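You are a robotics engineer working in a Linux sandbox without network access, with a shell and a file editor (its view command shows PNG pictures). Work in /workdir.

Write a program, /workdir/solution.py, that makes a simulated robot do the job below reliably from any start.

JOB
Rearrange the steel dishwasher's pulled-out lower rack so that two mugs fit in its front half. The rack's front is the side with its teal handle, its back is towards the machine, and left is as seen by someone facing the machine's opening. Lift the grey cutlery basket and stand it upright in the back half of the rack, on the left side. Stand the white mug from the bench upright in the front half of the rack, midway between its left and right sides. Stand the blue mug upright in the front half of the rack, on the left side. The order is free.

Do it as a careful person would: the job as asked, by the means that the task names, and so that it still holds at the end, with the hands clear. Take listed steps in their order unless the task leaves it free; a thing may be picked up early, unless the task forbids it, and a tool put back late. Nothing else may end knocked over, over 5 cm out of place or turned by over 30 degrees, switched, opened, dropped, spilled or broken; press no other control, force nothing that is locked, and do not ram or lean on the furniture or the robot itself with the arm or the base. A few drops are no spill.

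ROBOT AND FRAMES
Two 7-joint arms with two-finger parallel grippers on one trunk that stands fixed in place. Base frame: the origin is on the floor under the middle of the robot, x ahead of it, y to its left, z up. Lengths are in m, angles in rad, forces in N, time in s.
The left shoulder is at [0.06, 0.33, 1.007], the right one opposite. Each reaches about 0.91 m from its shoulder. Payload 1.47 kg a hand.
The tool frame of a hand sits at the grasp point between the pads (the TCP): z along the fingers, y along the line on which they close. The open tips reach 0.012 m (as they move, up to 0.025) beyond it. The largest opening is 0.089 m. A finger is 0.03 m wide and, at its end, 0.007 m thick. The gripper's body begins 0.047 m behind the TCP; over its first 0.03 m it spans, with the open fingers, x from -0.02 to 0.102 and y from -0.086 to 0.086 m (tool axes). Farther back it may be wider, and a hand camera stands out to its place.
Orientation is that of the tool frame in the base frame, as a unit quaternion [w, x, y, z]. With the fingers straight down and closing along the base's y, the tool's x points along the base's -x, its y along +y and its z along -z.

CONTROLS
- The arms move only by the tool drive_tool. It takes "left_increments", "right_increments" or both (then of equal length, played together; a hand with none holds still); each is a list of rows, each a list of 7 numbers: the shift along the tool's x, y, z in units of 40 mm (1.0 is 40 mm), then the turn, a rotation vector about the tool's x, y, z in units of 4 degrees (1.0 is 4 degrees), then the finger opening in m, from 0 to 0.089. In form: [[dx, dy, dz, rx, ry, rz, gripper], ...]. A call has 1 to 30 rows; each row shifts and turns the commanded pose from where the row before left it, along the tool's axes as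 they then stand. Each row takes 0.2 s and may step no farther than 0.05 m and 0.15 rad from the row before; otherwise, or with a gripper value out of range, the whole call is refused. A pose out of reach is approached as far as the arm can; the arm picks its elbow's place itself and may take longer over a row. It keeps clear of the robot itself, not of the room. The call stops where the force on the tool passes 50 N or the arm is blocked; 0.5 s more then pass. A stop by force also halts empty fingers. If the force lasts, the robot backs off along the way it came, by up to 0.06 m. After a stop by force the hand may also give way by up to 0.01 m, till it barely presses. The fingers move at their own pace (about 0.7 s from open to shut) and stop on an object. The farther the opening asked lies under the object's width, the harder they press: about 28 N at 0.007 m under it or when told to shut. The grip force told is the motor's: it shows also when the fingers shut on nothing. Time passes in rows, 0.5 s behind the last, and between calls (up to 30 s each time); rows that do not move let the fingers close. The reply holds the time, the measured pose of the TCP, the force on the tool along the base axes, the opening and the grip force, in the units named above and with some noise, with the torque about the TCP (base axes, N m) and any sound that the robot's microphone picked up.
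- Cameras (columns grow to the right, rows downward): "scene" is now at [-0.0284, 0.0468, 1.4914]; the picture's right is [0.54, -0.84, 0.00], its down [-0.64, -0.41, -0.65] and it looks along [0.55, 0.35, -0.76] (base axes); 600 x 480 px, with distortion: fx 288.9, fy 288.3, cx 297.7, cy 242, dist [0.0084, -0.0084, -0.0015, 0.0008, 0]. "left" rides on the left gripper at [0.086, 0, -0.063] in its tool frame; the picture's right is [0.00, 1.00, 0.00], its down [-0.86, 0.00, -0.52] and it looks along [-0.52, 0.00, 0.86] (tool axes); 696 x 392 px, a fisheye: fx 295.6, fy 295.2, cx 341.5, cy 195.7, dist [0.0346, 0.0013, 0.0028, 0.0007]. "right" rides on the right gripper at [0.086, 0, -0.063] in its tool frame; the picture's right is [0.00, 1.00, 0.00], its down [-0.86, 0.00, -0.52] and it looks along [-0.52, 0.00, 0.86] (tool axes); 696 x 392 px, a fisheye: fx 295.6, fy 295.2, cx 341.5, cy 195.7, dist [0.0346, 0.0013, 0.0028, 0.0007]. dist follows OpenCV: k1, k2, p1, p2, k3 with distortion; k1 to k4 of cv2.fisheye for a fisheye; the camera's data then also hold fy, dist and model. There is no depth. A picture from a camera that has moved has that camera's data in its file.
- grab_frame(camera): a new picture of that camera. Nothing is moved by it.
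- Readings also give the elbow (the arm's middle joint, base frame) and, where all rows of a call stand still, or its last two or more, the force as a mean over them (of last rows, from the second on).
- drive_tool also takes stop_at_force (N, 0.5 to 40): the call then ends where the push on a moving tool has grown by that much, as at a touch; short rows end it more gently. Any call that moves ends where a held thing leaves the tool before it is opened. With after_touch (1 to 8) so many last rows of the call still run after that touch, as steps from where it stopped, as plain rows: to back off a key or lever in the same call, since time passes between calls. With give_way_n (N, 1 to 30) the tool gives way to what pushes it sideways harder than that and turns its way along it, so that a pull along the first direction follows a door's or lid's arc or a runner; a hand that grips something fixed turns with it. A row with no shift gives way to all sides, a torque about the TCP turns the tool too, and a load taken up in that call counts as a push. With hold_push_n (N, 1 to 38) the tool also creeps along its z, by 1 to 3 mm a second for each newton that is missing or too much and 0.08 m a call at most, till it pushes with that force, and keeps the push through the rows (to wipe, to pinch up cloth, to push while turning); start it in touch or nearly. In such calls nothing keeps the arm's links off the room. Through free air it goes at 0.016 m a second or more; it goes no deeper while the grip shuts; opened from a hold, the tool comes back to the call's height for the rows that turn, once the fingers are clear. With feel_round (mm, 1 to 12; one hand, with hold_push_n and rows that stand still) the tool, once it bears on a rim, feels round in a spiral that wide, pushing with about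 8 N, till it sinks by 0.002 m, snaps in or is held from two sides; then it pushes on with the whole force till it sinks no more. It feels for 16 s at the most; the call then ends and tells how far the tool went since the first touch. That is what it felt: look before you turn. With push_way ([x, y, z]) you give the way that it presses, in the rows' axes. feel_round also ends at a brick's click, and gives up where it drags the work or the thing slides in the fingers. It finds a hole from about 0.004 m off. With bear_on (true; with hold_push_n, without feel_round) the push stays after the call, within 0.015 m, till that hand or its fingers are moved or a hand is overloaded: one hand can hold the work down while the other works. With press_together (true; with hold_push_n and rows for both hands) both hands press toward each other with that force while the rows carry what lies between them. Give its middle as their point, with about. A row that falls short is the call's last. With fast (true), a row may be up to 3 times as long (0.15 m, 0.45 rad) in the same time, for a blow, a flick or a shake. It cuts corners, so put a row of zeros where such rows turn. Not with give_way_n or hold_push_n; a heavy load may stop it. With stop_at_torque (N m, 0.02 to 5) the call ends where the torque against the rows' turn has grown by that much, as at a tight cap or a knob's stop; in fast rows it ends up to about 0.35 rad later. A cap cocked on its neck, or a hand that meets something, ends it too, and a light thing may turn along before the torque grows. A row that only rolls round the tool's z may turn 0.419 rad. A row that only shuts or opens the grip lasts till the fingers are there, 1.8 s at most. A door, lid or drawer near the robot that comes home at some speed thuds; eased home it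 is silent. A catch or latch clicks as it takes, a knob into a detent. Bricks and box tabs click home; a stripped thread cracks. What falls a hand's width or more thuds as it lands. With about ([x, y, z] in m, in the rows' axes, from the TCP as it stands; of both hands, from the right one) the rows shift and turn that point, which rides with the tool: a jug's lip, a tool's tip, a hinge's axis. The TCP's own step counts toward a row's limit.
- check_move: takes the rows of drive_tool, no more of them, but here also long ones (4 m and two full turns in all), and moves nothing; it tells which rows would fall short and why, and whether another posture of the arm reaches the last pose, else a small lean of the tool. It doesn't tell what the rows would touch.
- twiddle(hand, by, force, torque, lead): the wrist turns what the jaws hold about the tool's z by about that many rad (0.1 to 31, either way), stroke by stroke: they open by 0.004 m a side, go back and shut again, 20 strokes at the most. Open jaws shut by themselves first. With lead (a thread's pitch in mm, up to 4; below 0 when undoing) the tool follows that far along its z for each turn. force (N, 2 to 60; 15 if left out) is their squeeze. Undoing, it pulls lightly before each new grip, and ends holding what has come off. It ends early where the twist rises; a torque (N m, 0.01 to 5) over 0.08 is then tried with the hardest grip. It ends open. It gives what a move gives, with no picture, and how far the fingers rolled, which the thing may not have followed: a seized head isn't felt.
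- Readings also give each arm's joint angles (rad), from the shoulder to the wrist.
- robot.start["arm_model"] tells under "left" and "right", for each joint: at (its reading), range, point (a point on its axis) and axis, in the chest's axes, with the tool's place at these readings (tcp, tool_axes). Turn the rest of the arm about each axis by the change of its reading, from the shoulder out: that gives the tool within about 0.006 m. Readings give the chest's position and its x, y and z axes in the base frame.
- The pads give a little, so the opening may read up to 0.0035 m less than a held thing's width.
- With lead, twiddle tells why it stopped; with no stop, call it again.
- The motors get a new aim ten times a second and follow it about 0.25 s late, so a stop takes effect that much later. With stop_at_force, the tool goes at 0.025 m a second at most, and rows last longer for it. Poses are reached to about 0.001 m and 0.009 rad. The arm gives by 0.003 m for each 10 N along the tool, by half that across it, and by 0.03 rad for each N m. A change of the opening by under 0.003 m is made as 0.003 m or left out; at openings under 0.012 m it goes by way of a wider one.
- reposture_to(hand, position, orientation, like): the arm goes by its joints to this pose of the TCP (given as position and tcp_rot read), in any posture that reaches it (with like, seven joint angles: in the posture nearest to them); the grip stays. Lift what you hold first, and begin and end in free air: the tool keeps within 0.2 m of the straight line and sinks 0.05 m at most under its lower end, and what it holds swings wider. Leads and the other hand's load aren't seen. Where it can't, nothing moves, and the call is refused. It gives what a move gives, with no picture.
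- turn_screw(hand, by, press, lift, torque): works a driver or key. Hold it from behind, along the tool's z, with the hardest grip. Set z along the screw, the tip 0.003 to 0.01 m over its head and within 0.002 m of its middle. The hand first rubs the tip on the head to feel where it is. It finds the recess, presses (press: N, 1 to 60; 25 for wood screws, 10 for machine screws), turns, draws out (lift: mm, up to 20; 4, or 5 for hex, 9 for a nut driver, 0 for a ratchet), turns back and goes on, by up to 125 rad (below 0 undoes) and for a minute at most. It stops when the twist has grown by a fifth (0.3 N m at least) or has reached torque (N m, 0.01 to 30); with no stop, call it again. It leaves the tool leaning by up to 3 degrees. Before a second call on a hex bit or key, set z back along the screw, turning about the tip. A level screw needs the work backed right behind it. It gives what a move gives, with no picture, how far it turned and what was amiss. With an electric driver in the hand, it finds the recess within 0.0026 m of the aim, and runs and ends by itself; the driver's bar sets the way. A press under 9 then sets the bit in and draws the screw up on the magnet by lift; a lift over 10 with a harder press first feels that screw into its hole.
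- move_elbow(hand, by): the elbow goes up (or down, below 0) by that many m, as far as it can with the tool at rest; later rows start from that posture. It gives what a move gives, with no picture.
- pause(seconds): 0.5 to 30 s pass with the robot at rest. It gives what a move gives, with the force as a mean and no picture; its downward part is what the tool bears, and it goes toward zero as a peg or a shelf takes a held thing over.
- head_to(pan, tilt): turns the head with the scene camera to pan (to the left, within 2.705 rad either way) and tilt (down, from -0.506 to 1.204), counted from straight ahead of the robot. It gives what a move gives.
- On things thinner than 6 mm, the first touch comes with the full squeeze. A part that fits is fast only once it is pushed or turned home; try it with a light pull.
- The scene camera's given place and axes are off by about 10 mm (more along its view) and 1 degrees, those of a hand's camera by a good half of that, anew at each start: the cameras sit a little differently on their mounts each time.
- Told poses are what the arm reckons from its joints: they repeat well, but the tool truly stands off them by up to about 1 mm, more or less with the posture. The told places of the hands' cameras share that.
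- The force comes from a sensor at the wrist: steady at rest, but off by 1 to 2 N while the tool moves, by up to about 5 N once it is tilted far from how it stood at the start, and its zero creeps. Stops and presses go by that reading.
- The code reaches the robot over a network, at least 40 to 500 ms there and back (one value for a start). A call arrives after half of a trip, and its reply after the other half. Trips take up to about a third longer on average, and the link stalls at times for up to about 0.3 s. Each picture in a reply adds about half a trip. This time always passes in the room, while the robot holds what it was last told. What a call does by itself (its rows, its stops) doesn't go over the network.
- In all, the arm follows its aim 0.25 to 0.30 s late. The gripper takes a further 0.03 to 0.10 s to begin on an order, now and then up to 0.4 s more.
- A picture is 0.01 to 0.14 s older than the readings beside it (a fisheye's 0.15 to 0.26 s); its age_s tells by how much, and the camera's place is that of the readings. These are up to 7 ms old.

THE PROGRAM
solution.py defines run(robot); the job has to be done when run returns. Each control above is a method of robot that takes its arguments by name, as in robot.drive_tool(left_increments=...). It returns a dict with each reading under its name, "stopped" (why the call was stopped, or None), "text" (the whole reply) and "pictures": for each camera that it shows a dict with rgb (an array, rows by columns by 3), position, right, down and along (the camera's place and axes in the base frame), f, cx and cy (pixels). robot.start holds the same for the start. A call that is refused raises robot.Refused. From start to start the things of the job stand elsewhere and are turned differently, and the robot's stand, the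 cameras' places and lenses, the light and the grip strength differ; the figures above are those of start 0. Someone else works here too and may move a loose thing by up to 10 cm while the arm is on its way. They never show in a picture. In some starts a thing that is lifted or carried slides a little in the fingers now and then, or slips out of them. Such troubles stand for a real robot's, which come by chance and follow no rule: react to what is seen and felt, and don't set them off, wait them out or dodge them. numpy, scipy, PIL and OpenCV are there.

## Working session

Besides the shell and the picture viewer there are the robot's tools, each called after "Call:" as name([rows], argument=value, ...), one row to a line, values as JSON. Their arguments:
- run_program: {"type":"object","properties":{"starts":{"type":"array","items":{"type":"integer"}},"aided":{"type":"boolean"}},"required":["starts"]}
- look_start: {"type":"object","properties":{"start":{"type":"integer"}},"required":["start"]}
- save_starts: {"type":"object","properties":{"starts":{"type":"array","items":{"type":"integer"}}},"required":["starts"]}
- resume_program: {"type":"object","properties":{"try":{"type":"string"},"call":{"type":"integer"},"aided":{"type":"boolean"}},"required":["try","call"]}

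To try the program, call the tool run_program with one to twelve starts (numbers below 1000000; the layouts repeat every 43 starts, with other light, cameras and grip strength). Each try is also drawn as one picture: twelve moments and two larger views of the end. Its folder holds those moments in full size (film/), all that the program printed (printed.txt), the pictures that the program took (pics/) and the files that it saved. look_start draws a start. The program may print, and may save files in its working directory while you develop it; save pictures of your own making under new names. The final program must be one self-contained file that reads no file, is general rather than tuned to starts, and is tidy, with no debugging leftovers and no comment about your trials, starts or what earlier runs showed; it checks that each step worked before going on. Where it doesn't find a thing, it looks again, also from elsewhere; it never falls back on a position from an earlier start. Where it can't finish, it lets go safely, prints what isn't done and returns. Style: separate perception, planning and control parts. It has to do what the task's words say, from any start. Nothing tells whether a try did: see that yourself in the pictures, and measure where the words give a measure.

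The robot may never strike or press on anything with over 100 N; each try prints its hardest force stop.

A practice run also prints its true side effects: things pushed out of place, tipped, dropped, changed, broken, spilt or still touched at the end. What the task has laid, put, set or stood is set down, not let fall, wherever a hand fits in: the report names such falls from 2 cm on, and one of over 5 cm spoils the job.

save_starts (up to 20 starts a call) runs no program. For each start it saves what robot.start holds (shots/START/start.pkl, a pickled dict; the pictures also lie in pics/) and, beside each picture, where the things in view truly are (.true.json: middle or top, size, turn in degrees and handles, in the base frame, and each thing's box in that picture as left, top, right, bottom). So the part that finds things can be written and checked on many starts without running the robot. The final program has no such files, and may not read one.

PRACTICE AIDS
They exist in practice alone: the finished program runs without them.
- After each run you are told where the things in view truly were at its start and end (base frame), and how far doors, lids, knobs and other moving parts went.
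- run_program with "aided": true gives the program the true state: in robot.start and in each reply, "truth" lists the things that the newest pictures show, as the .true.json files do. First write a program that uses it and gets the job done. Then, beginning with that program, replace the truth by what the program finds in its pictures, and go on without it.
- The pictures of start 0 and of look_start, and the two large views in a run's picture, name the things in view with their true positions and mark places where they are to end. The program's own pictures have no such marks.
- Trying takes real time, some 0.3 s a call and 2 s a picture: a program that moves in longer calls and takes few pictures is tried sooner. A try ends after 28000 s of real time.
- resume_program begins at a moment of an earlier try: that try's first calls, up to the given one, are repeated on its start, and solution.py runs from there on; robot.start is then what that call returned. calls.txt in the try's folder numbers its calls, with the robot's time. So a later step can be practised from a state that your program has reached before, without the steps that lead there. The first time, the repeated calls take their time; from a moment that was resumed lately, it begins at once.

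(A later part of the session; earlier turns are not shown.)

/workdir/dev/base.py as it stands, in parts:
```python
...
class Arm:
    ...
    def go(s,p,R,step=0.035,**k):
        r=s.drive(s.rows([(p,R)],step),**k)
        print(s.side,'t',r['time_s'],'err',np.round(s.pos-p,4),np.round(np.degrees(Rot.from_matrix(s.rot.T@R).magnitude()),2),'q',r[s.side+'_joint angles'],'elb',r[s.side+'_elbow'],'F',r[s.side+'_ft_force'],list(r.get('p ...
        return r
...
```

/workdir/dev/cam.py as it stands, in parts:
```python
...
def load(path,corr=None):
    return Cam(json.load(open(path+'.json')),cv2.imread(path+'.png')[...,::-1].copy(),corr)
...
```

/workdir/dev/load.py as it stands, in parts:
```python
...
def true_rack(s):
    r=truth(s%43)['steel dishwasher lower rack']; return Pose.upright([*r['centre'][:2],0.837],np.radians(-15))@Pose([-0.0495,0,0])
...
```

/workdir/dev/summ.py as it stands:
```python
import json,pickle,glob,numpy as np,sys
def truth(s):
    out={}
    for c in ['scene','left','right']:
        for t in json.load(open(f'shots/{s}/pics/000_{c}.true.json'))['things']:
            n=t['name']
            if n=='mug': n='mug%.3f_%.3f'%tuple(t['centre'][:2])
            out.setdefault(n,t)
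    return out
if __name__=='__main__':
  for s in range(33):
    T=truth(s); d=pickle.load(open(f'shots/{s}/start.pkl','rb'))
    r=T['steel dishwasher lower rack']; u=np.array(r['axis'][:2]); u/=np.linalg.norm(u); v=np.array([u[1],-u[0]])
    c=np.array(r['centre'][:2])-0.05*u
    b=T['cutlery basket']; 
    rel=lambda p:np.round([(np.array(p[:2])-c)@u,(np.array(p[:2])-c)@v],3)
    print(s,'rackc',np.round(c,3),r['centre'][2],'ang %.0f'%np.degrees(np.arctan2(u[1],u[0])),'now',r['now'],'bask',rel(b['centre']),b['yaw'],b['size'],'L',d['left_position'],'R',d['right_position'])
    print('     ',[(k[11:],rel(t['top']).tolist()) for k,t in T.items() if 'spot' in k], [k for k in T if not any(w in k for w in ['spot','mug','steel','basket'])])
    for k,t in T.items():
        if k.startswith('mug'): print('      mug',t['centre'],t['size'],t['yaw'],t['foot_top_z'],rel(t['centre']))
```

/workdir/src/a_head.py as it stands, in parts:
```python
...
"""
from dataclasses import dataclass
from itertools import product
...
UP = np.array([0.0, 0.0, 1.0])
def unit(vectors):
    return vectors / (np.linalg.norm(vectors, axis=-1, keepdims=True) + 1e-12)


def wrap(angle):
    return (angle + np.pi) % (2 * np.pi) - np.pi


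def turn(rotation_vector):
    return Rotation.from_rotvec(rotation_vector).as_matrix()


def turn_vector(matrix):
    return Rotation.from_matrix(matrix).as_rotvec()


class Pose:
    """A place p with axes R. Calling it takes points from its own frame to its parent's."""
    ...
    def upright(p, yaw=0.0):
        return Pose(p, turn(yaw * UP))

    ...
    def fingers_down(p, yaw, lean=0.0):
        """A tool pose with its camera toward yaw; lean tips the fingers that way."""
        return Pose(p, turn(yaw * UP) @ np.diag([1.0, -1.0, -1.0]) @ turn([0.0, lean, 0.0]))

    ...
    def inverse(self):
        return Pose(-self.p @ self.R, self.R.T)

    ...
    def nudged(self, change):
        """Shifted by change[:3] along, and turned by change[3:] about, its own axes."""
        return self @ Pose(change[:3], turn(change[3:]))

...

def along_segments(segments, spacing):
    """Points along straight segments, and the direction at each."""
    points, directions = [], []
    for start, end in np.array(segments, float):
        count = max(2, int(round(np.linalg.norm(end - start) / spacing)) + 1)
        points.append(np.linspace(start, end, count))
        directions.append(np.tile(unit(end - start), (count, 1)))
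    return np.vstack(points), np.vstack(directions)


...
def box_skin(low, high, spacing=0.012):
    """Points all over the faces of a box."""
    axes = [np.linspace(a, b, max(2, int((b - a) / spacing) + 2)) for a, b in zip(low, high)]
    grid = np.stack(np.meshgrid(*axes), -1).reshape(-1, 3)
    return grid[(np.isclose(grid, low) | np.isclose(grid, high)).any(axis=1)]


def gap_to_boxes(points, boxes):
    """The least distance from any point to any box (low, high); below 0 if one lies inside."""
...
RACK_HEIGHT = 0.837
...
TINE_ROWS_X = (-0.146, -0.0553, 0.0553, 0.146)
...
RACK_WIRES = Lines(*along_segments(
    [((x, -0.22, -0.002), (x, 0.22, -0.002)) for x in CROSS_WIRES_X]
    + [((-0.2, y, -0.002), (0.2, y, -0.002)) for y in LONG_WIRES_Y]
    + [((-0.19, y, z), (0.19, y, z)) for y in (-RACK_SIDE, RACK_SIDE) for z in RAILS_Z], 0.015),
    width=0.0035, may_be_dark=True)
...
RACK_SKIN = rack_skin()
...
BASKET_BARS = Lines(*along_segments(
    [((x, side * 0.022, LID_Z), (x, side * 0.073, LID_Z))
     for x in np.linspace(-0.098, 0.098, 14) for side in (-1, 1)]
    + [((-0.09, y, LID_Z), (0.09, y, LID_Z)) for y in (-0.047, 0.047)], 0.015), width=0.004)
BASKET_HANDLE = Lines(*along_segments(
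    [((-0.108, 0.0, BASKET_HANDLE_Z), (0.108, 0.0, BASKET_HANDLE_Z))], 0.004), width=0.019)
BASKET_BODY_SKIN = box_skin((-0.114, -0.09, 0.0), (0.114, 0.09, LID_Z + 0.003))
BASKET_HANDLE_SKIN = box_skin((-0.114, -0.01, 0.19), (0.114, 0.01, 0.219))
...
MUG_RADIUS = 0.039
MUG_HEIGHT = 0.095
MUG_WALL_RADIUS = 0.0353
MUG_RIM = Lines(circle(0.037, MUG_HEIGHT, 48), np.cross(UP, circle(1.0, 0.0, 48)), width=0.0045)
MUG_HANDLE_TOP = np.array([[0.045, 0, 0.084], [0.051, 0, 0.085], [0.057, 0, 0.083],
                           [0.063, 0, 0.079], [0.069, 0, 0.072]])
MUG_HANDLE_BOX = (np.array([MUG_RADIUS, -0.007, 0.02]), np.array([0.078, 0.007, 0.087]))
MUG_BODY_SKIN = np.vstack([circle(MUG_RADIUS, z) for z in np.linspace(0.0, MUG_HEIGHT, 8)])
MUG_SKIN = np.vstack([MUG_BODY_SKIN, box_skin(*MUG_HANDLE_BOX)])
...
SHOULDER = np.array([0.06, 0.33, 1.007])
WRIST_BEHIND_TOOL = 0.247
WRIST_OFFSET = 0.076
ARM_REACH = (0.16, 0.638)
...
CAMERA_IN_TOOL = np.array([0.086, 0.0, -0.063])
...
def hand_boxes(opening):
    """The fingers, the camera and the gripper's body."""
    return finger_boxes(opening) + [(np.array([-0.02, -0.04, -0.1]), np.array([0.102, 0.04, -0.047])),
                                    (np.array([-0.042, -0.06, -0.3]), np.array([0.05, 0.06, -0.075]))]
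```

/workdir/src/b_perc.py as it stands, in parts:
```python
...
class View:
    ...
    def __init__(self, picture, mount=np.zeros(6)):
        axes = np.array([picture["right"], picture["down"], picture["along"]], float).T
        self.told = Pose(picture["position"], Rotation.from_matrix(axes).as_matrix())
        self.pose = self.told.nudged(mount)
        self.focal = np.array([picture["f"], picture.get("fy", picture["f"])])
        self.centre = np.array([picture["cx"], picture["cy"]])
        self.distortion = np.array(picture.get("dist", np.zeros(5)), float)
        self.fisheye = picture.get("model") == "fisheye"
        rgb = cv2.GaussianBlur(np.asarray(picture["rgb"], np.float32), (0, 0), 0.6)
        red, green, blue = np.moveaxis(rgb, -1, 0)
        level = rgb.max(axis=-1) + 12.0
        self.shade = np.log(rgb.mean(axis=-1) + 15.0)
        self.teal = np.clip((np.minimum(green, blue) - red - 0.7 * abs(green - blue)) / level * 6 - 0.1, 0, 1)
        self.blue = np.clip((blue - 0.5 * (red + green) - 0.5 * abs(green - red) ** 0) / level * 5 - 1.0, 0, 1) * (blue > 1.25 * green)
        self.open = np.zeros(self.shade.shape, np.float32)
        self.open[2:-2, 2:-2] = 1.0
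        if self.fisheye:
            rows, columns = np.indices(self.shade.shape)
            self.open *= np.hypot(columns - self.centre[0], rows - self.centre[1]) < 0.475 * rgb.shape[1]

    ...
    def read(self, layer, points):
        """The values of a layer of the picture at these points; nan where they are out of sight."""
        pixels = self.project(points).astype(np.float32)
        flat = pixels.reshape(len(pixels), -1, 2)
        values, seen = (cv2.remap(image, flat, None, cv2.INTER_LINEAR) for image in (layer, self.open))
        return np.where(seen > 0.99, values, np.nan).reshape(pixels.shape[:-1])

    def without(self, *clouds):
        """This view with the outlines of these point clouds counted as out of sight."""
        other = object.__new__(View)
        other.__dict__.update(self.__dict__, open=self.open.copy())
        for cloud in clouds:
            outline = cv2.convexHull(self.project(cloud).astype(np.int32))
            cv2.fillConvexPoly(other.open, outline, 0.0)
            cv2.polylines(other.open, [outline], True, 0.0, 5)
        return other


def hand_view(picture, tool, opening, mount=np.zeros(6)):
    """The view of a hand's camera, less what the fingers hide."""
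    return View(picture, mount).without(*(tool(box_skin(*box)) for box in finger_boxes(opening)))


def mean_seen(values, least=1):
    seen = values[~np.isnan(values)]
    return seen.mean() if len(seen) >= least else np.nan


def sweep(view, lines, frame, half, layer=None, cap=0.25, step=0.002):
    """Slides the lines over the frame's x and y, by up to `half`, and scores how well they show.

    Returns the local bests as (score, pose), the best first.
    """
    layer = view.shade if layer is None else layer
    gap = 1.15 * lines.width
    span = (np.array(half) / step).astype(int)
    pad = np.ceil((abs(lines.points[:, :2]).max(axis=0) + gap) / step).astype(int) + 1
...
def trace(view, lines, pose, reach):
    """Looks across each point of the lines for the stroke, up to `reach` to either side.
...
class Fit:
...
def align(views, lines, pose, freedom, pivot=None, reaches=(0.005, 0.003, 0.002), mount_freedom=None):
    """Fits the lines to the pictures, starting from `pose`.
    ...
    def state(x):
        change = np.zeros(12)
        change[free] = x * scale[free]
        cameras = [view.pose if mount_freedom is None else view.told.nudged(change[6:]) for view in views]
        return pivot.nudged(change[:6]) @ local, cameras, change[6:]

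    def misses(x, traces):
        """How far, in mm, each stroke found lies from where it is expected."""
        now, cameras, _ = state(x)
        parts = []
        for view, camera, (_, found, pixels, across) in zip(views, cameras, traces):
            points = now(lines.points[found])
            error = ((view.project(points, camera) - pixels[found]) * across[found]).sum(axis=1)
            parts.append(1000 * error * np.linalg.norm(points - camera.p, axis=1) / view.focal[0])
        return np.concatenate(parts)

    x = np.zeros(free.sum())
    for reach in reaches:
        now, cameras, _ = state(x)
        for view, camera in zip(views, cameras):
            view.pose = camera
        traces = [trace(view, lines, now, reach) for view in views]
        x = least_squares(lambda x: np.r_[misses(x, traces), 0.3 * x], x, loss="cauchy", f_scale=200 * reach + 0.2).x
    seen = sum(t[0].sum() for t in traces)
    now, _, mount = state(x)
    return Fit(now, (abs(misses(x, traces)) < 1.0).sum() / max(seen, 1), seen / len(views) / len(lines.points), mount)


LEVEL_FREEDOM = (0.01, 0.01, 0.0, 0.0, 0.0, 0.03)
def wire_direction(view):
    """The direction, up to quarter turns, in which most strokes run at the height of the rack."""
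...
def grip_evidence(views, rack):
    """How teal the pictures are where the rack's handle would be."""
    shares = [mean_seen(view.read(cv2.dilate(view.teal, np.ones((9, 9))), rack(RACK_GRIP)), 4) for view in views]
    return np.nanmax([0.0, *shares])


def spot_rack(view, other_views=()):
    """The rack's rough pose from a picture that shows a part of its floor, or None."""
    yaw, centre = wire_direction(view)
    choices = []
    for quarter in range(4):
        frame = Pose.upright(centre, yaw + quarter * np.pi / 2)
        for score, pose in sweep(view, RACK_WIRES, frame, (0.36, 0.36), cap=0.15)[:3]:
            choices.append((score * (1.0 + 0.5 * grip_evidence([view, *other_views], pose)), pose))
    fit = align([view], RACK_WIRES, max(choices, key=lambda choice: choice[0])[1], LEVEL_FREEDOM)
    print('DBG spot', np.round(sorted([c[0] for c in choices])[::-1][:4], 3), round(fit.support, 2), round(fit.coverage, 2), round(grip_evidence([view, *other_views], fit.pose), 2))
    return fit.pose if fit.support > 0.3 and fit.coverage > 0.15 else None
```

View /workdir/v/a.png

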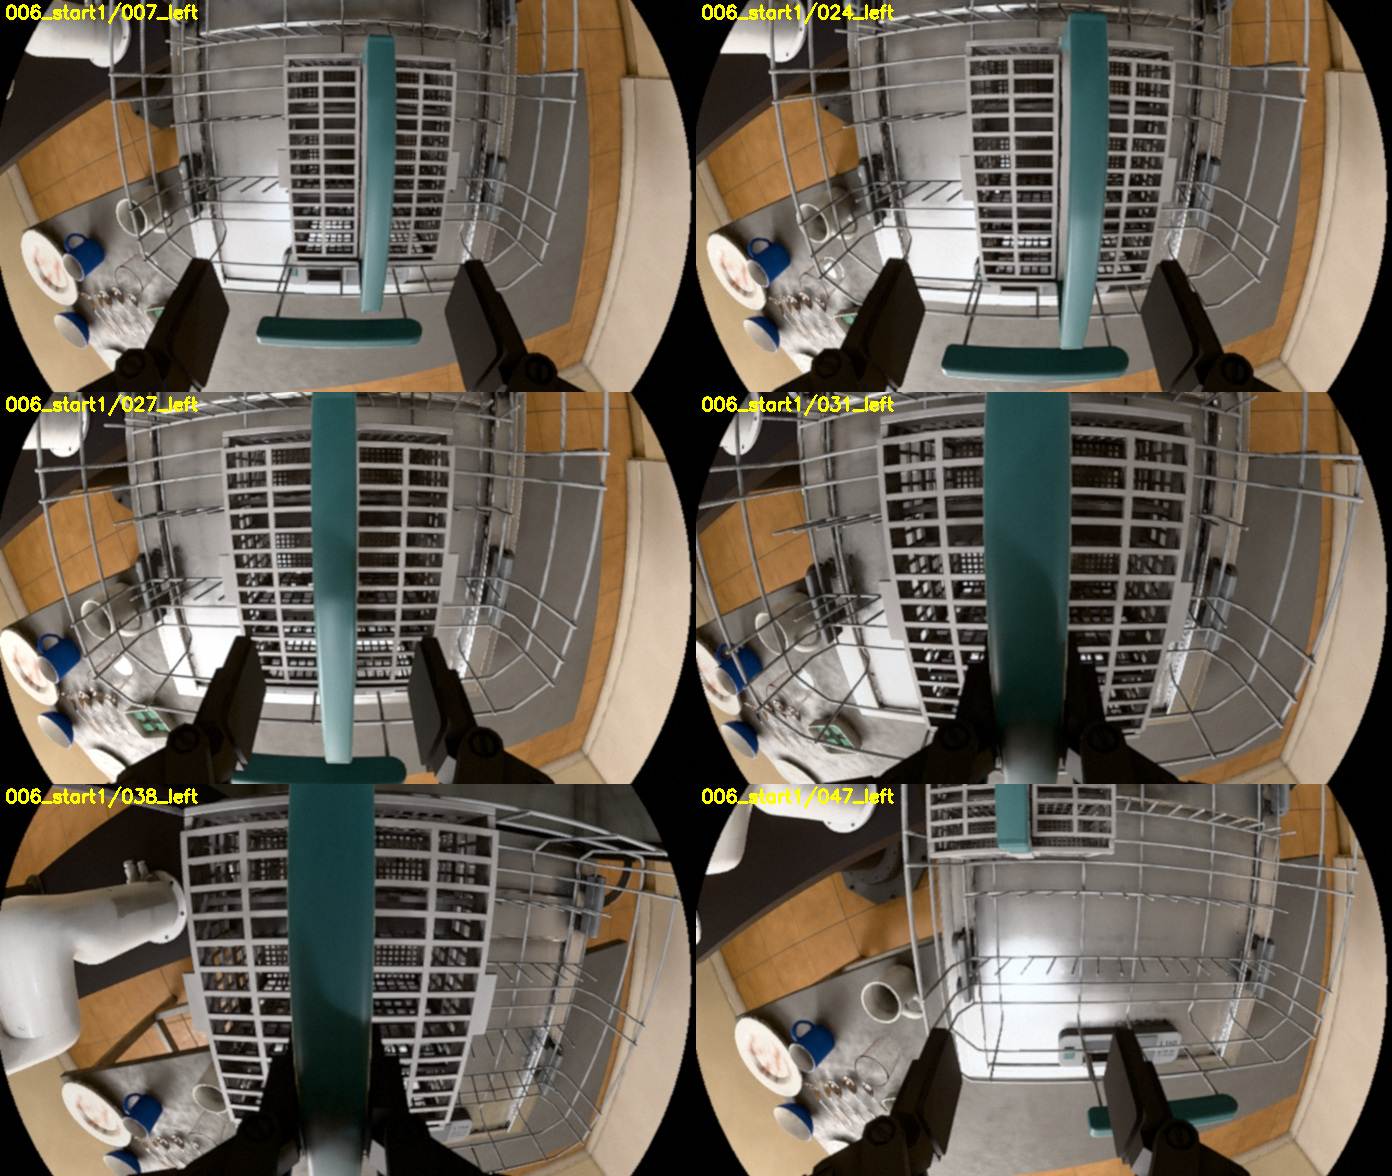

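```bash
cd /workdir; python3 - <<'E'
import re
s=open('src/b_perc.py').read()
s=s.replace('''        self.blue = np.clip((blue - 0.5 * (red + green) - 0.5 * abs(green - red) ** 0) / level * 5 - 1.0, 0, 1) * (blue > 1.25 * green)
''','''        self.blue = np.clip((blue - np.maximum(red, green)) / level * 5 - 0.7, 0, 1)
''')
s=s.replace('''        other = object.__new__(View)
        other.__dict__.update(self.__dict__, open=self.open.copy())
        for cloud in clouds:''','''        other = copy(self)
        other.open = self.open.copy()
        for cloud in clouds:''')
s=s.replace('''        return other


def hand_view''','''        return other

    def taken_from(self, pose):
        other = copy(self)
        other.pose = pose
        return other


def hand_view''')
s=s.replace('''    x = np.zeros(free.sum())
    for reach in reaches:
        now, cameras, _ = state(x)
        for view, camera in zip(views, cameras):
            view.pose = camera
        traces = [trace(view, lines, now, reach) for view in views]
        x = least_squares(lambda x: np.r_[misses(x, traces), 0.3 * x], x, loss="cauchy", f_scale=200 * reach + 0.2).x
    seen = sum(t[0].sum() for t in traces)
    now, _, mount = state(x)
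    return Fit(now, (abs(misses(x, traces)) < 1.0).sum() / max(seen, 1), seen / len(views) / len(lines.points), mount)
''','''    x, cameras = np.zeros(free.sum()), [view.pose for view in views]
    for reach in reaches:
        traces = [trace(view.taken_from(camera), lines, pose, reach) for view, camera in zip(views, cameras)]
        x = least_squares(lambda x: np.r_[misses(x, traces), 0.3 * x], x, loss="cauchy", f_scale=200 * reach + 0.2).x
        pose, cameras, mount = state(x)
    seen = sum(in_sight.sum() for in_sight, *_ in traces)
    hits = (abs(misses(x, traces)) < 1.0).sum()
    return Fit(pose, hits / max(seen, 1), seen / len(views) / len(lines.points), mount)
''')
i=s.index('def spot_rack')
s=s[:i]+'''def spot_rack(view, other_views=()):
    """The rack's rough pose from a picture that shows a part of its floor, or None."""
    yaw, centre = wire_direction(view)
    choices = []
    for quarter in range(4):
        frame = Pose.upright(centre, yaw + quarter * np.pi / 2)
        for score, pose in sweep(view, RACK_WIRES, frame, (0.36, 0.36), cap=0.15)[:3]:
            choices.append((score * (1.0 + 0.5 * grip_evidence([view, *other_views], pose)), pose))
    fit = align([view], RACK_WIRES, best_of(choices), (0.01, 0.01, 0.006, 0.015, 0.015, 0.03))
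    print('DBG spot', round(fit.support, 2), round(fit.coverage, 2))
    if fit.support < 0.25 or fit.coverage < 0.15:
        return None
    return Pose.upright([*fit.pose.p[:2], RACK_HEIGHT], fit.pose.yaw)


def survey_rack(views, rough):
    """Fits the rack and the camera's seat on the hand to pictures taken with the hand turned differently."""
    peaks = [sweep(view, RACK_WIRES, rough, (0.07, 0.05), cap=0.15) for view in views]
    fits = []
    for _, guess in peaks[0][:3]:
        shifted = []
        for view, choices in zip(views, peaks):
            near = next((pose for _, pose in choices if distance(pose, guess) < 0.028), guess)
            shifted.append(view.taken_from(view.pose.shifted(guess.p - near.p)))
        fits.append(align(shifted, RACK_WIRES, guess, LEVEL_FREEDOM, reaches=(0.007, 0.005, 0.003, 0.002),
                          mount_freedom=(0.006, 0.006, 0.006, 0.01, 0.01, 0.01)))
    print('DBG survey', [round(f.support, 2) for f in fits])
    return max(fits, key=lambda fit: fit.support)


def track_rack(view, rack):
    """The rack's pose now: it rolls along its rails at a light push."""
    guess = best_of(sweep(view, RACK_WIRES, rack, (0.1, 0.0), cap=0.15))
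    fit = align([view], RACK_WIRES, guess, (0.005, 0.0, 0.0, 0.0, 0.0, 0.0))
    print('DBG track', round(fit.support, 2), round(fit.coverage, 2), (rack.inverse() @ fit.pose).p.round(4))
    return fit.pose if fit.support > 0.4 and fit.coverage > 0.1 else rack


def find_basket(view, frame, half, yaws=(0.0,)):
    """The basket's pose within `half` of the frame's origin and turned by about one of `yaws`, or None."""
    rough = best_of([sweep(view, BASKET_HANDLE, frame @ Pose.upright((0, 0, 0), yaw), half, view.teal, cap=0.5)[0]
                     for yaw in yaws])
    lids = view.without(rough(BASKET_HANDLE_SKIN))
    guesses = [pose for _, pose in sweep(lids, BASKET_BARS, rough, (0.024, 0.008), step=0.001)[:3]]
    fits = [align([lids], BASKET_BARS, guess, (0.004, 0.004, 0.006, 0.03, 0.03, 0.08)) for guess in guesses]
    fit = max(fits, key=lambda fit: fit.support)
    teal = mean_seen(view.read(view.teal, fit.pose(BASKET_HANDLE.points)), 10)
    print('DBG basket', [round(f.support, 2) for f in fits], round(fit.coverage, 2), round(teal, 2), (rough.inverse() @ fit.pose).p.round(4))
    return fit.pose if fit.support > 0.5 and fit.coverage > 0.25 and teal > 0.4 else None


SLIDE_FREEDOM = (0.01, 0.001, 0.01, 0.02, 0.15, 0.02)


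def track_held(view, lines, pose, tool):
    """The pose of a held thing, which may have slid and swung between the pads, or None."""
    guesses = [tool.nudged([x, 0, z, 0, swing, 0]) @ tool.inverse() @ pose
               for x, z, swing in [(0, 0, 0), (0, 0.008, 0), (0, 0.016, 0), (0, 0.004, 0.12), (0, 0.004, -0.12)]]
    fits = [align([view], lines, guess, SLIDE_FREEDOM, pivot=tool, reaches=(0.006, 0.004, 0.002)) for guess in guesses]
    fit = max(fits, key=lambda fit: fit.support)
    print('DBG held', [round(f.support, 2) for f in fits], round(fit.coverage, 2))
    return fit.pose if fit.support > 0.5 and fit.coverage > 0.25 else None


def blueness(view, mug):
    """How blue the side of a mug is that faces the camera, its rim's edge included."""
    wall = mug(MUG_BODY_SKIN)
    outward = unit((wall - mug.p) * [1, 1, 0])
    facing = (unit(view.pose.p - wall) * outward).sum(axis=1) > 0.15
    return mean_seen(view.read(view.blue, wall[facing]), 8) if facing.sum() > 8 else np.nan


def find_rims(view, frame, half):
    """Fits of the upright mugs that stand on the frame's plane within `half` of its origin."""
    fits = []
    for score, guess in sweep(view, MUG_RIM, frame, half)[:6]:
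        if score > 0.15 and all(distance(guess, fit.pose) > 1.5 * MUG_RADIUS for fit in fits):
            fit = align([view], MUG_RIM, guess, (0.005, 0.005, 0.0, 0.0, 0.0, 0.0))
            print('DBG rim', fit.pose.p.round(3), round(score, 2), round(fit.support, 2), round(fit.coverage, 2), round(blueness(view, fit.pose), 2))
            if score > 0.35 * fit.coverage and fit.support > 0.5 and fit.coverage > 0.5:
                fits.append(fit)
    return fits


def turn_to_handle(view, mug, colour):
    """The mug's pose with x toward its handle, from a picture taken above it; None if none of this colour shows."""
    bearings = np.radians(np.arange(0.0, 360.0, 2.0))
    poses = [Pose.upright(mug.p, bearing) for bearing in bearings]
    layer = view.blue if colour == "blue" else view.shade - 2 * view.blue
    middle, left, right = (view.read(layer, np.array([pose(MUG_HANDLE_TOP + [0, y, 0]) for pose in poses]))
                           for y in (0.0, 0.012, -0.012))
    contrast = np.nan_to_num(np.clip(middle - np.maximum(left, right), -0.2, 0.5)).mean(axis=1)
    contrast = gaussian_filter1d(contrast, 1.5, mode="wrap")
    print('DBG handle', colour, round(contrast.max(), 2), np.degrees(bearings[contrast.argmax()]))
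    return poses[contrast.argmax()] if contrast.max() > 0.1 else None


'''
s=s.replace('''def sweep(view''','''def best_of(choices):
    """The best of (score, choice) pairs."""
    return max(choices, key=lambda choice: choice[0])[1]


def sweep(view''')
open('src/b_perc.py','w').write(s)
s=open('src/a_head.py').read()
s=s.replace('from dataclasses import','from copy import copy\nfrom dataclasses import')
s=s.replace('''def along_segments''','''def distance(one, other):
    return np.linalg.norm(one.p - other.p)


def along_segments''')
open('src/a_head.py','w').write(s+'\n')
E
cat > src/c_plan.py <<'E'
# ======================================================================================
# Planning
# ======================================================================================

# Heights of the tool above the rack's floor, and places in the rack.
TRAVEL_Z = 0.27
MUG_CARRY_Z = 0.245
BASKET_CARRY_Z = 0.088
CLEAR_OF_MACHINE_X = 0.02
BASKET_GOAL = Pose([np.mean(TINE_ROWS_X[:2]), -0.151, 0.0])
# The floor between the tine rows is too open for a mug; in front of the last row its wires lie close.
MUG_GOALS = {"white": np.array([0.193, 0.0, 0.0]), "blue": np.array([0.196, -0.155, 0.0])}
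MUG_APPROACH_X = 0.199
PINCH_OPENING = 0.034
RELEASE_OPENING = 0.024
BASKET_OPENING = 0.06
MAX_ROLL = np.radians(146)


def bearing_from_shoulder(point):
    return np.arctan2(point[1] - SHOULDER[1], point[0] - SHOULDER[0])


def wrist_roll(tool):
    """About how far the wrist's last joint is turned from its middle."""
    return wrap(tool.yaw - bearing_from_shoulder(tool.p))


def stretch(tool):
    """The distance from the shoulder to the wrist's middle."""
    axis = tool.R[:, 2]
    offset = tool.p - WRIST_BEHIND_TOOL * axis - SHOULDER
    return np.linalg.norm(offset - WRIST_OFFSET * unit(offset - (offset @ axis) * axis))


def in_reach(tool):
    return ARM_REACH[0] < stretch(tool) < ARM_REACH[1] and abs(wrist_roll(tool)) < MAX_ROLL


def eased(tool):
    """The pose with its fingers tipped away from the shoulder by as much as it takes to reach it."""
    axis = np.cross(unit((tool.p - SHOULDER) * [1, 1, 0]), UP)
    poses = [Pose(tool.p, turn(angle * axis) @ tool.R) for angle in np.arange(0.0, 0.6, 0.02)]
    return next((pose for pose in poses if stretch(pose) < ARM_REACH[1]), poses[-1])


def swing(start, goal):
    """Poses along the straight line to the goal that turn the hand the way its wrist can go."""
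    rolls = np.array([wrist_roll(start), wrist_roll(goal)])
    first, last = (turn(-pose.yaw * UP) @ pose.R for pose in (start, goal))
    path = []
    for share in np.linspace(0.0, 1.0, 2 + int(abs(rolls[1] - rolls[0]) / 0.6))[1:]:
        point = start.p + share * (goal.p - start.p)
        yaw = bearing_from_shoulder(point) + np.interp(share, (0, 1), rolls)
        path.append(Pose(point, turn(yaw * UP) @ first @ turn(share * turn_vector(first.T @ last))))
    return path


def survey_poses(rack):
    """Views of the rack's floor with the hand turned three ways; the last one is above the basket."""
    return [eased(rack @ Pose.fingers_down(point, np.radians(yaw), lean)) for point, yaw, lean in (
        ((0.10, -0.14, 0.31), 180, 0.3), ((0.08, -0.13, 0.31), 90, 0.0),
        ((0.06, -0.15, 0.31), 0, 0.0), ((0.13, -0.05, 0.31), 180, 0.3))]


def view_from_above(point, rack, near_yaw):
    """A tool pose that holds the camera at this point, looking down, and is easy to reach."""
    choices = []
    for yaw in near_yaw + np.radians(np.arange(-180, 180, 15)):
        tool = Pose.fingers_down(point, yaw, 0.4)
        tool = tool.shifted(-tool.R @ CAMERA_IN_TOOL)
        wrist_x = rack.inverse()(tool([0, 0, -WRIST_BEHIND_TOOL]))[0]
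        strain = max(0.0, abs(stretch(tool) - 0.45) - 0.12) + max(0.0, CLEAR_OF_MACHINE_X - wrist_x)
        if abs(wrist_roll(tool)) < MAX_ROLL - 0.2:
            choices.append((-100 * strain - abs(yaw - near_yaw), tool))
    return best_of(choices)


def basket_grasp(basket, rack):
    """The basket's pose with x toward the rack's front, and the tool's pose on its handle.

    The hand leans back so that the wrist keeps away from the machine.
    """
    if abs(wrap(basket.yaw - rack.yaw)) > np.pi / 2:
        basket = basket @ Pose.upright((0, 0, 0), np.pi)
    return basket, basket @ Pose.fingers_down((0.0, 0.0, 0.2), np.pi, 0.17)


def room_for(boxes, pose, obstacles):
    """The least gap between boxes that come straight down to this pose and the obstacle points."""
    near = obstacles[np.linalg.norm((obstacles - pose.p)[:, :2], axis=1) < 0.16]
    lowered = np.vstack([near - drop * UP for drop in np.arange(0.0, 0.2, 0.04)])
    return gap_to_boxes(pose.inverse()(lowered), boxes)


@dataclass
class MugPlan:
    grip: Pose    # the tool in the mug's frame
    goal: Pose    # the mug in the rack's frame
    room: float


def plan_mug(colour, mug, rack, in_rack, on_bench, refused=()):
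    """Chooses where to pinch the mug's wall and which way it is to face in the rack.

    `in_rack` and `on_bench` are points on other things, in the rack's frame; pinches near the
    points in `refused` are left out.
    """
    mug = rack.inverse() @ mug
    other_goal = next(goal for name, goal in MUG_GOALS.items() if name != colour)
    at_pick = np.vstack([RACK_SKIN, *in_rack, *on_bench, mug(box_skin(*MUG_HANDLE_BOX))])
    at_goal = np.vstack([RACK_SKIN, *in_rack])
    handle_room = {yaw: room_for([MUG_HANDLE_BOX], Pose.upright(MUG_GOALS[colour], np.radians(yaw)), at_goal)
                   for yaw in range(0, 360, 10)}
    choices = []
    for bearing, side in product(np.radians(np.arange(70, 291, 10)), (-1, 1)):
        point = [MUG_WALL_RADIUS * np.cos(bearing), MUG_WALL_RADIUS * np.sin(bearing), MUG_HEIGHT - 0.01]
        grip = Pose.fingers_down(point, bearing + side * np.pi / 2)
        pick = rack @ mug @ grip
        if not in_reach(pick) or any(np.linalg.norm(pick.p - spot) < 0.025 for spot in refused):
            continue
        pick_room = room_for(hand_boxes(PINCH_OPENING), mug @ grip, at_pick)
        for yaw, room in handle_room.items():
            goal = Pose.upright(MUG_GOALS[colour], np.radians(yaw))
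            if room > 0 and pick_room > 0 and in_reach(rack @ goal @ grip):
                rooms = [pick_room, room, room_for(hand_boxes(RELEASE_OPENING), goal @ grip, at_goal)]
                averted = -goal.R[:, 0] @ unit(other_goal - goal.p)
                score = np.minimum(rooms, 0.02).sum() + 3 * min(*rooms, 0.012) + 0.006 * averted - 0.002 * abs(bearing - np.pi)
                choices.append((score, MugPlan(grip, goal, min(rooms))))
    return best_of(choices) if choices else None


E
cat > dev/t10.py <<'E'
exec(open('dev/load.py').read())
for s in range(33):
    rack=true_rack(s); T=truth(s); t0=time.time()
    ms=sorted([v for k,v in T.items() if k.startswith('mug')],key=lambda v:-v['centre'][1])
    ms=[Pose.upright([*v['centre'][:2],0.71],np.radians(v['yaw']))@Pose([-0.019,0,0]) for v in ms]
    inr=[BASKET_GOAL(BASKET_BODY_SKIN),BASKET_GOAL(BASKET_HANDLE_SKIN)]; out=[]
    for c,m,o in (('white',ms[0],[(rack.inverse()@ms[1])(MUG_SKIN)]),('blue',ms[1],[])):
        p=plan_mug(c,m,rack,inr,o)
        if p is None: out.append(None); continue
        inr.append(p.goal(MUG_SKIN))
        out.append('%s y %.3f h %4.0f | pinch %4.0f goalyaw %4.0f toolyaw %4.0f room %.4f st %.2f'%(c,(rack.inverse()@m).p[1],np.degrees((rack.inverse()@m).yaw),np.degrees(np.arctan2(p.grip.p[1],p.grip.p[0]))%360,np.degrees(p.goal.yaw),np.degrees((p.goal@p.grip).yaw)%360,p.room,stretch(m@p.grip)))
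    print(s,*out,round(time.time()-t0,1),sep='  ')
E
python3 dev/t10.py
```

```text
0  white y -0.360 h  -74 | pinch   90 goalyaw   90 toolyaw   90 room 0.0003 st 0.39  blue y -0.622 h    4 | pinch  190 goalyaw  -90 toolyaw  190 room 0.0216 st 0.38  1.6
1  white y -0.413 h   59 | pinch  180 goalyaw   90 toolyaw  180 room 0.0150 st 0.27  blue y -0.676 h -169 | pinch  190 goalyaw  -90 toolyaw  190 room 0.0216 st 0.50  2.2
2  white y -0.456 h -132 | pinch  180 goalyaw   90 toolyaw  180 room 0.0150 st 0.35  blue y -0.722 h  105 | pinch  190 goalyaw  -90 toolyaw  190 room 0.0216 st 0.51  2.1
3  white y -0.432 h -104 | pinch  180 goalyaw   90 toolyaw  180 room 0.0150 st 0.33  blue y -0.659 h  105 | pinch  190 goalyaw  -90 toolyaw  190 room 0.0216 st 0.44  2.2
4  white y -0.438 h -153 | pinch  180 goalyaw   90 toolyaw  180 room 0.0150 st 0.35  blue y -0.615 h   60 | pinch  190 goalyaw  -90 toolyaw  190 room 0.0216 st 0.41  2.1
5  white y -0.426 h   82 | pinch  150 goalyaw  110 toolyaw  170 room 0.0113 st 0.28  blue y -0.580 h  138 | pinch  190 goalyaw  -90 toolyaw  190 room 0.0216 st 0.45  2.0
6  white y -0.419 h   21 | pinch  180 goalyaw   90 toolyaw  180 room 0.0150 st 0.27  blue y -0.575 h  112 | pinch  190 goalyaw  -90 toolyaw  190 room 0.0216 st 0.44  2.0
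7  white y -0.523 h  159 | pinch  180 goalyaw   90 toolyaw  180 room 0.0150 st 0.34  blue y -0.679 h  105 | pinch  190 goalyaw  -90 toolyaw  190 room 0.0216 st 0.44  2.0
8  white y -0.469 h  -88 | pinch  180 goalyaw   90 toolyaw  180 room 0.0150 st 0.25  blue y -0.620 h   15 | pinch  190 goalyaw  -90 toolyaw  190 room 0.0216 st 0.32  2.1
9  white y -0.395 h   45 | pinch  180 goalyaw   90 toolyaw  180 room 0.0150 st 0.26  blue y -0.613 h    1 | pinch  190 goalyaw  -90 toolyaw  190 room 0.0216 st 0.35  2.0
10  white y -0.469 h  138 | pinch  180 goalyaw   90 toolyaw  180 room 0.0150 st 0.37  blue y -0.622 h   22 | pinch  190 goalyaw  -90 toolyaw  190 room 0.0216 st 0.39  2.1
11  white y -0.417 h  -46 | pinch  180 goalyaw   90 toolyaw  180 room 0.0150 st 0.26  blue y -0.567 h  -66 | pinch  190 goalyaw  -90 toolyaw  190 room 0.0216 st 0.35  2.0
12  white y -0.490 h -143 | pinch  180 goalyaw   90 toolyaw  180 room 0.0150 st 0.34  blue y -0.664 h   78 | pinch  190 goalyaw  -90 toolyaw  190 room 0.0216 st 0.43  2.0
13  white y -0.435 h   43 | pinch  180 goalyaw   90 toolyaw  180 room 0.0150 st 0.27  blue y -0.588 h  168 | pinch  190 goalyaw  -90 toolyaw  190 room 0.0216 st 0.46  1.9
14  white y -0.440 h -135 | pinch  180 goalyaw   90 toolyaw  180 room 0.0150 st 0.29  blue y -0.609 h   12 | pinch  190 goalyaw  -90 toolyaw  190 room 0.0216 st 0.30  2.0
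15  white y -0.400 h  151 | pinch  180 goalyaw   90 toolyaw  180 room 0.0150 st 0.33  blue y -0.621 h  124 | pinch  190 goalyaw  -90 toolyaw  190 room 0.0216 st 0.43  2.0
16  white y -0.367 h  180 | pinch  180 goalyaw   90 toolyaw  180 room 0.0150 st 0.34  blue y -0.628 h  -75 | pinch  190 goalyaw  -90 toolyaw  190 room 0.0216 st 0.43  1.9
17  white y -0.337 h  -96 | pinch   90 goalyaw   90 toolyaw   90 room 0.0003 st 0.38  blue y -0.602 h  159 | pinch  190 goalyaw  -90 toolyaw  190 room 0.0216 st 0.44  1.3
18  white y -0.355 h  -30 | pinch  200 goalyaw -100 toolyaw  190 room 0.0113 st 0.25  blue y -0.545 h -156 | pinch  190 goalyaw  -90 toolyaw  190 room 0.0103 st 0.37  1.7
19  white y -0.366 h -127 | pinch  150 goalyaw  110 toolyaw  170 room 0.0113 st 0.21  blue y -0.628 h -163 | pinch  190 goalyaw  -90 toolyaw  190 room 0.0216 st 0.32  2.0
20  white y -0.481 h  125 | pinch  180 goalyaw   90 toolyaw  180 room 0.0150 st 0.33  blue y -0.600 h   -3 | pinch  190 goalyaw  -90 toolyaw  190 room 0.0216 st 0.37  1.9
21  white y -0.432 h -125 | pinch  180 goalyaw   90 toolyaw  180 room 0.0150 st 0.33  blue y -0.654 h  112 | pinch  190 goalyaw  -90 toolyaw  190 room 0.0216 st 0.44  2.1
22  white y -0.449 h  109 | pinch  170 goalyaw  -80 toolyaw  180 room 0.0150 st 0.33  blue y -0.530 h  -64 | pinch  200 goalyaw -110 toolyaw  180 room 0.0101 st 0.39  2.2
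23  white y -0.442 h    9 | pinch  180 goalyaw   90 toolyaw  180 room 0.0150 st 0.24  blue y -0.611 h   34 | pinch  190 goalyaw  -90 toolyaw  190 room 0.0216 st 0.36  2.0
24  white y -0.350 h    7 | pinch  180 goalyaw  -90 toolyaw  180 room 0.0150 st 0.29  blue y -0.636 h  -14 | pinch  180 goalyaw  -90 toolyaw  180 room 0.0101 st 0.34  1.4
25  white y -0.444 h -121 | pinch  180 goalyaw   90 toolyaw  180 room 0.0150 st 0.34  blue y -0.604 h   15 | pinch  190 goalyaw  -90 toolyaw  190 room 0.0216 st 0.40  2.0
26  white y -0.414 h  112 | pinch  200 goalyaw   70 toolyaw  180 room 0.0150 st 0.30  blue y -0.579 h  -99 | pinch  170 goalyaw   70 toolyaw  150 room 0.0115 st 0.39  2.0
27  white y -0.485 h -178 | pinch  180 goalyaw   90 toolyaw  180 room 0.0150 st 0.37  blue y -0.615 h  172 | pinch  190 goalyaw  -90 toolyaw  190 room 0.0216 st 0.47  1.8
28  white y -0.468 h  -58 | pinch  180 goalyaw   90 toolyaw  180 room 0.0150 st 0.29  blue y -0.668 h  105 | pinch  190 goalyaw  -90 toolyaw  190 room 0.0216 st 0.48  2.0
29  white y -0.336 h -100 | pinch  100 goalyaw  100 toolyaw  110 room 0.0006 st 0.33  blue y -0.556 h -129 | pinch  170 goalyaw  -80 toolyaw  180 room 0.0120 st 0.38  1.4
30  white y -0.459 h  -28 | pinch  180 goalyaw   90 toolyaw  180 room 0.0150 st 0.30  blue y -0.640 h  -20 | pinch  190 goalyaw  -90 toolyaw  190 room 0.0216 st 0.42  1.8
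31  white y -0.463 h  -59 | pinch  130 goalyaw  110 toolyaw  150 room 0.0069 st 0.16  blue y -0.591 h -159 | pinch  190 goalyaw  -90 toolyaw  190 room 0.0216 st 0.27  1.4
32  white y -0.371 h -118 | pinch  150 goalyaw  110 toolyaw  170 room 0.0113 st 0.39  blue y -0.564 h  127 | pinch  190 goalyaw  -90 toolyaw  190 room 0.0216 st 0.46  1.8
```

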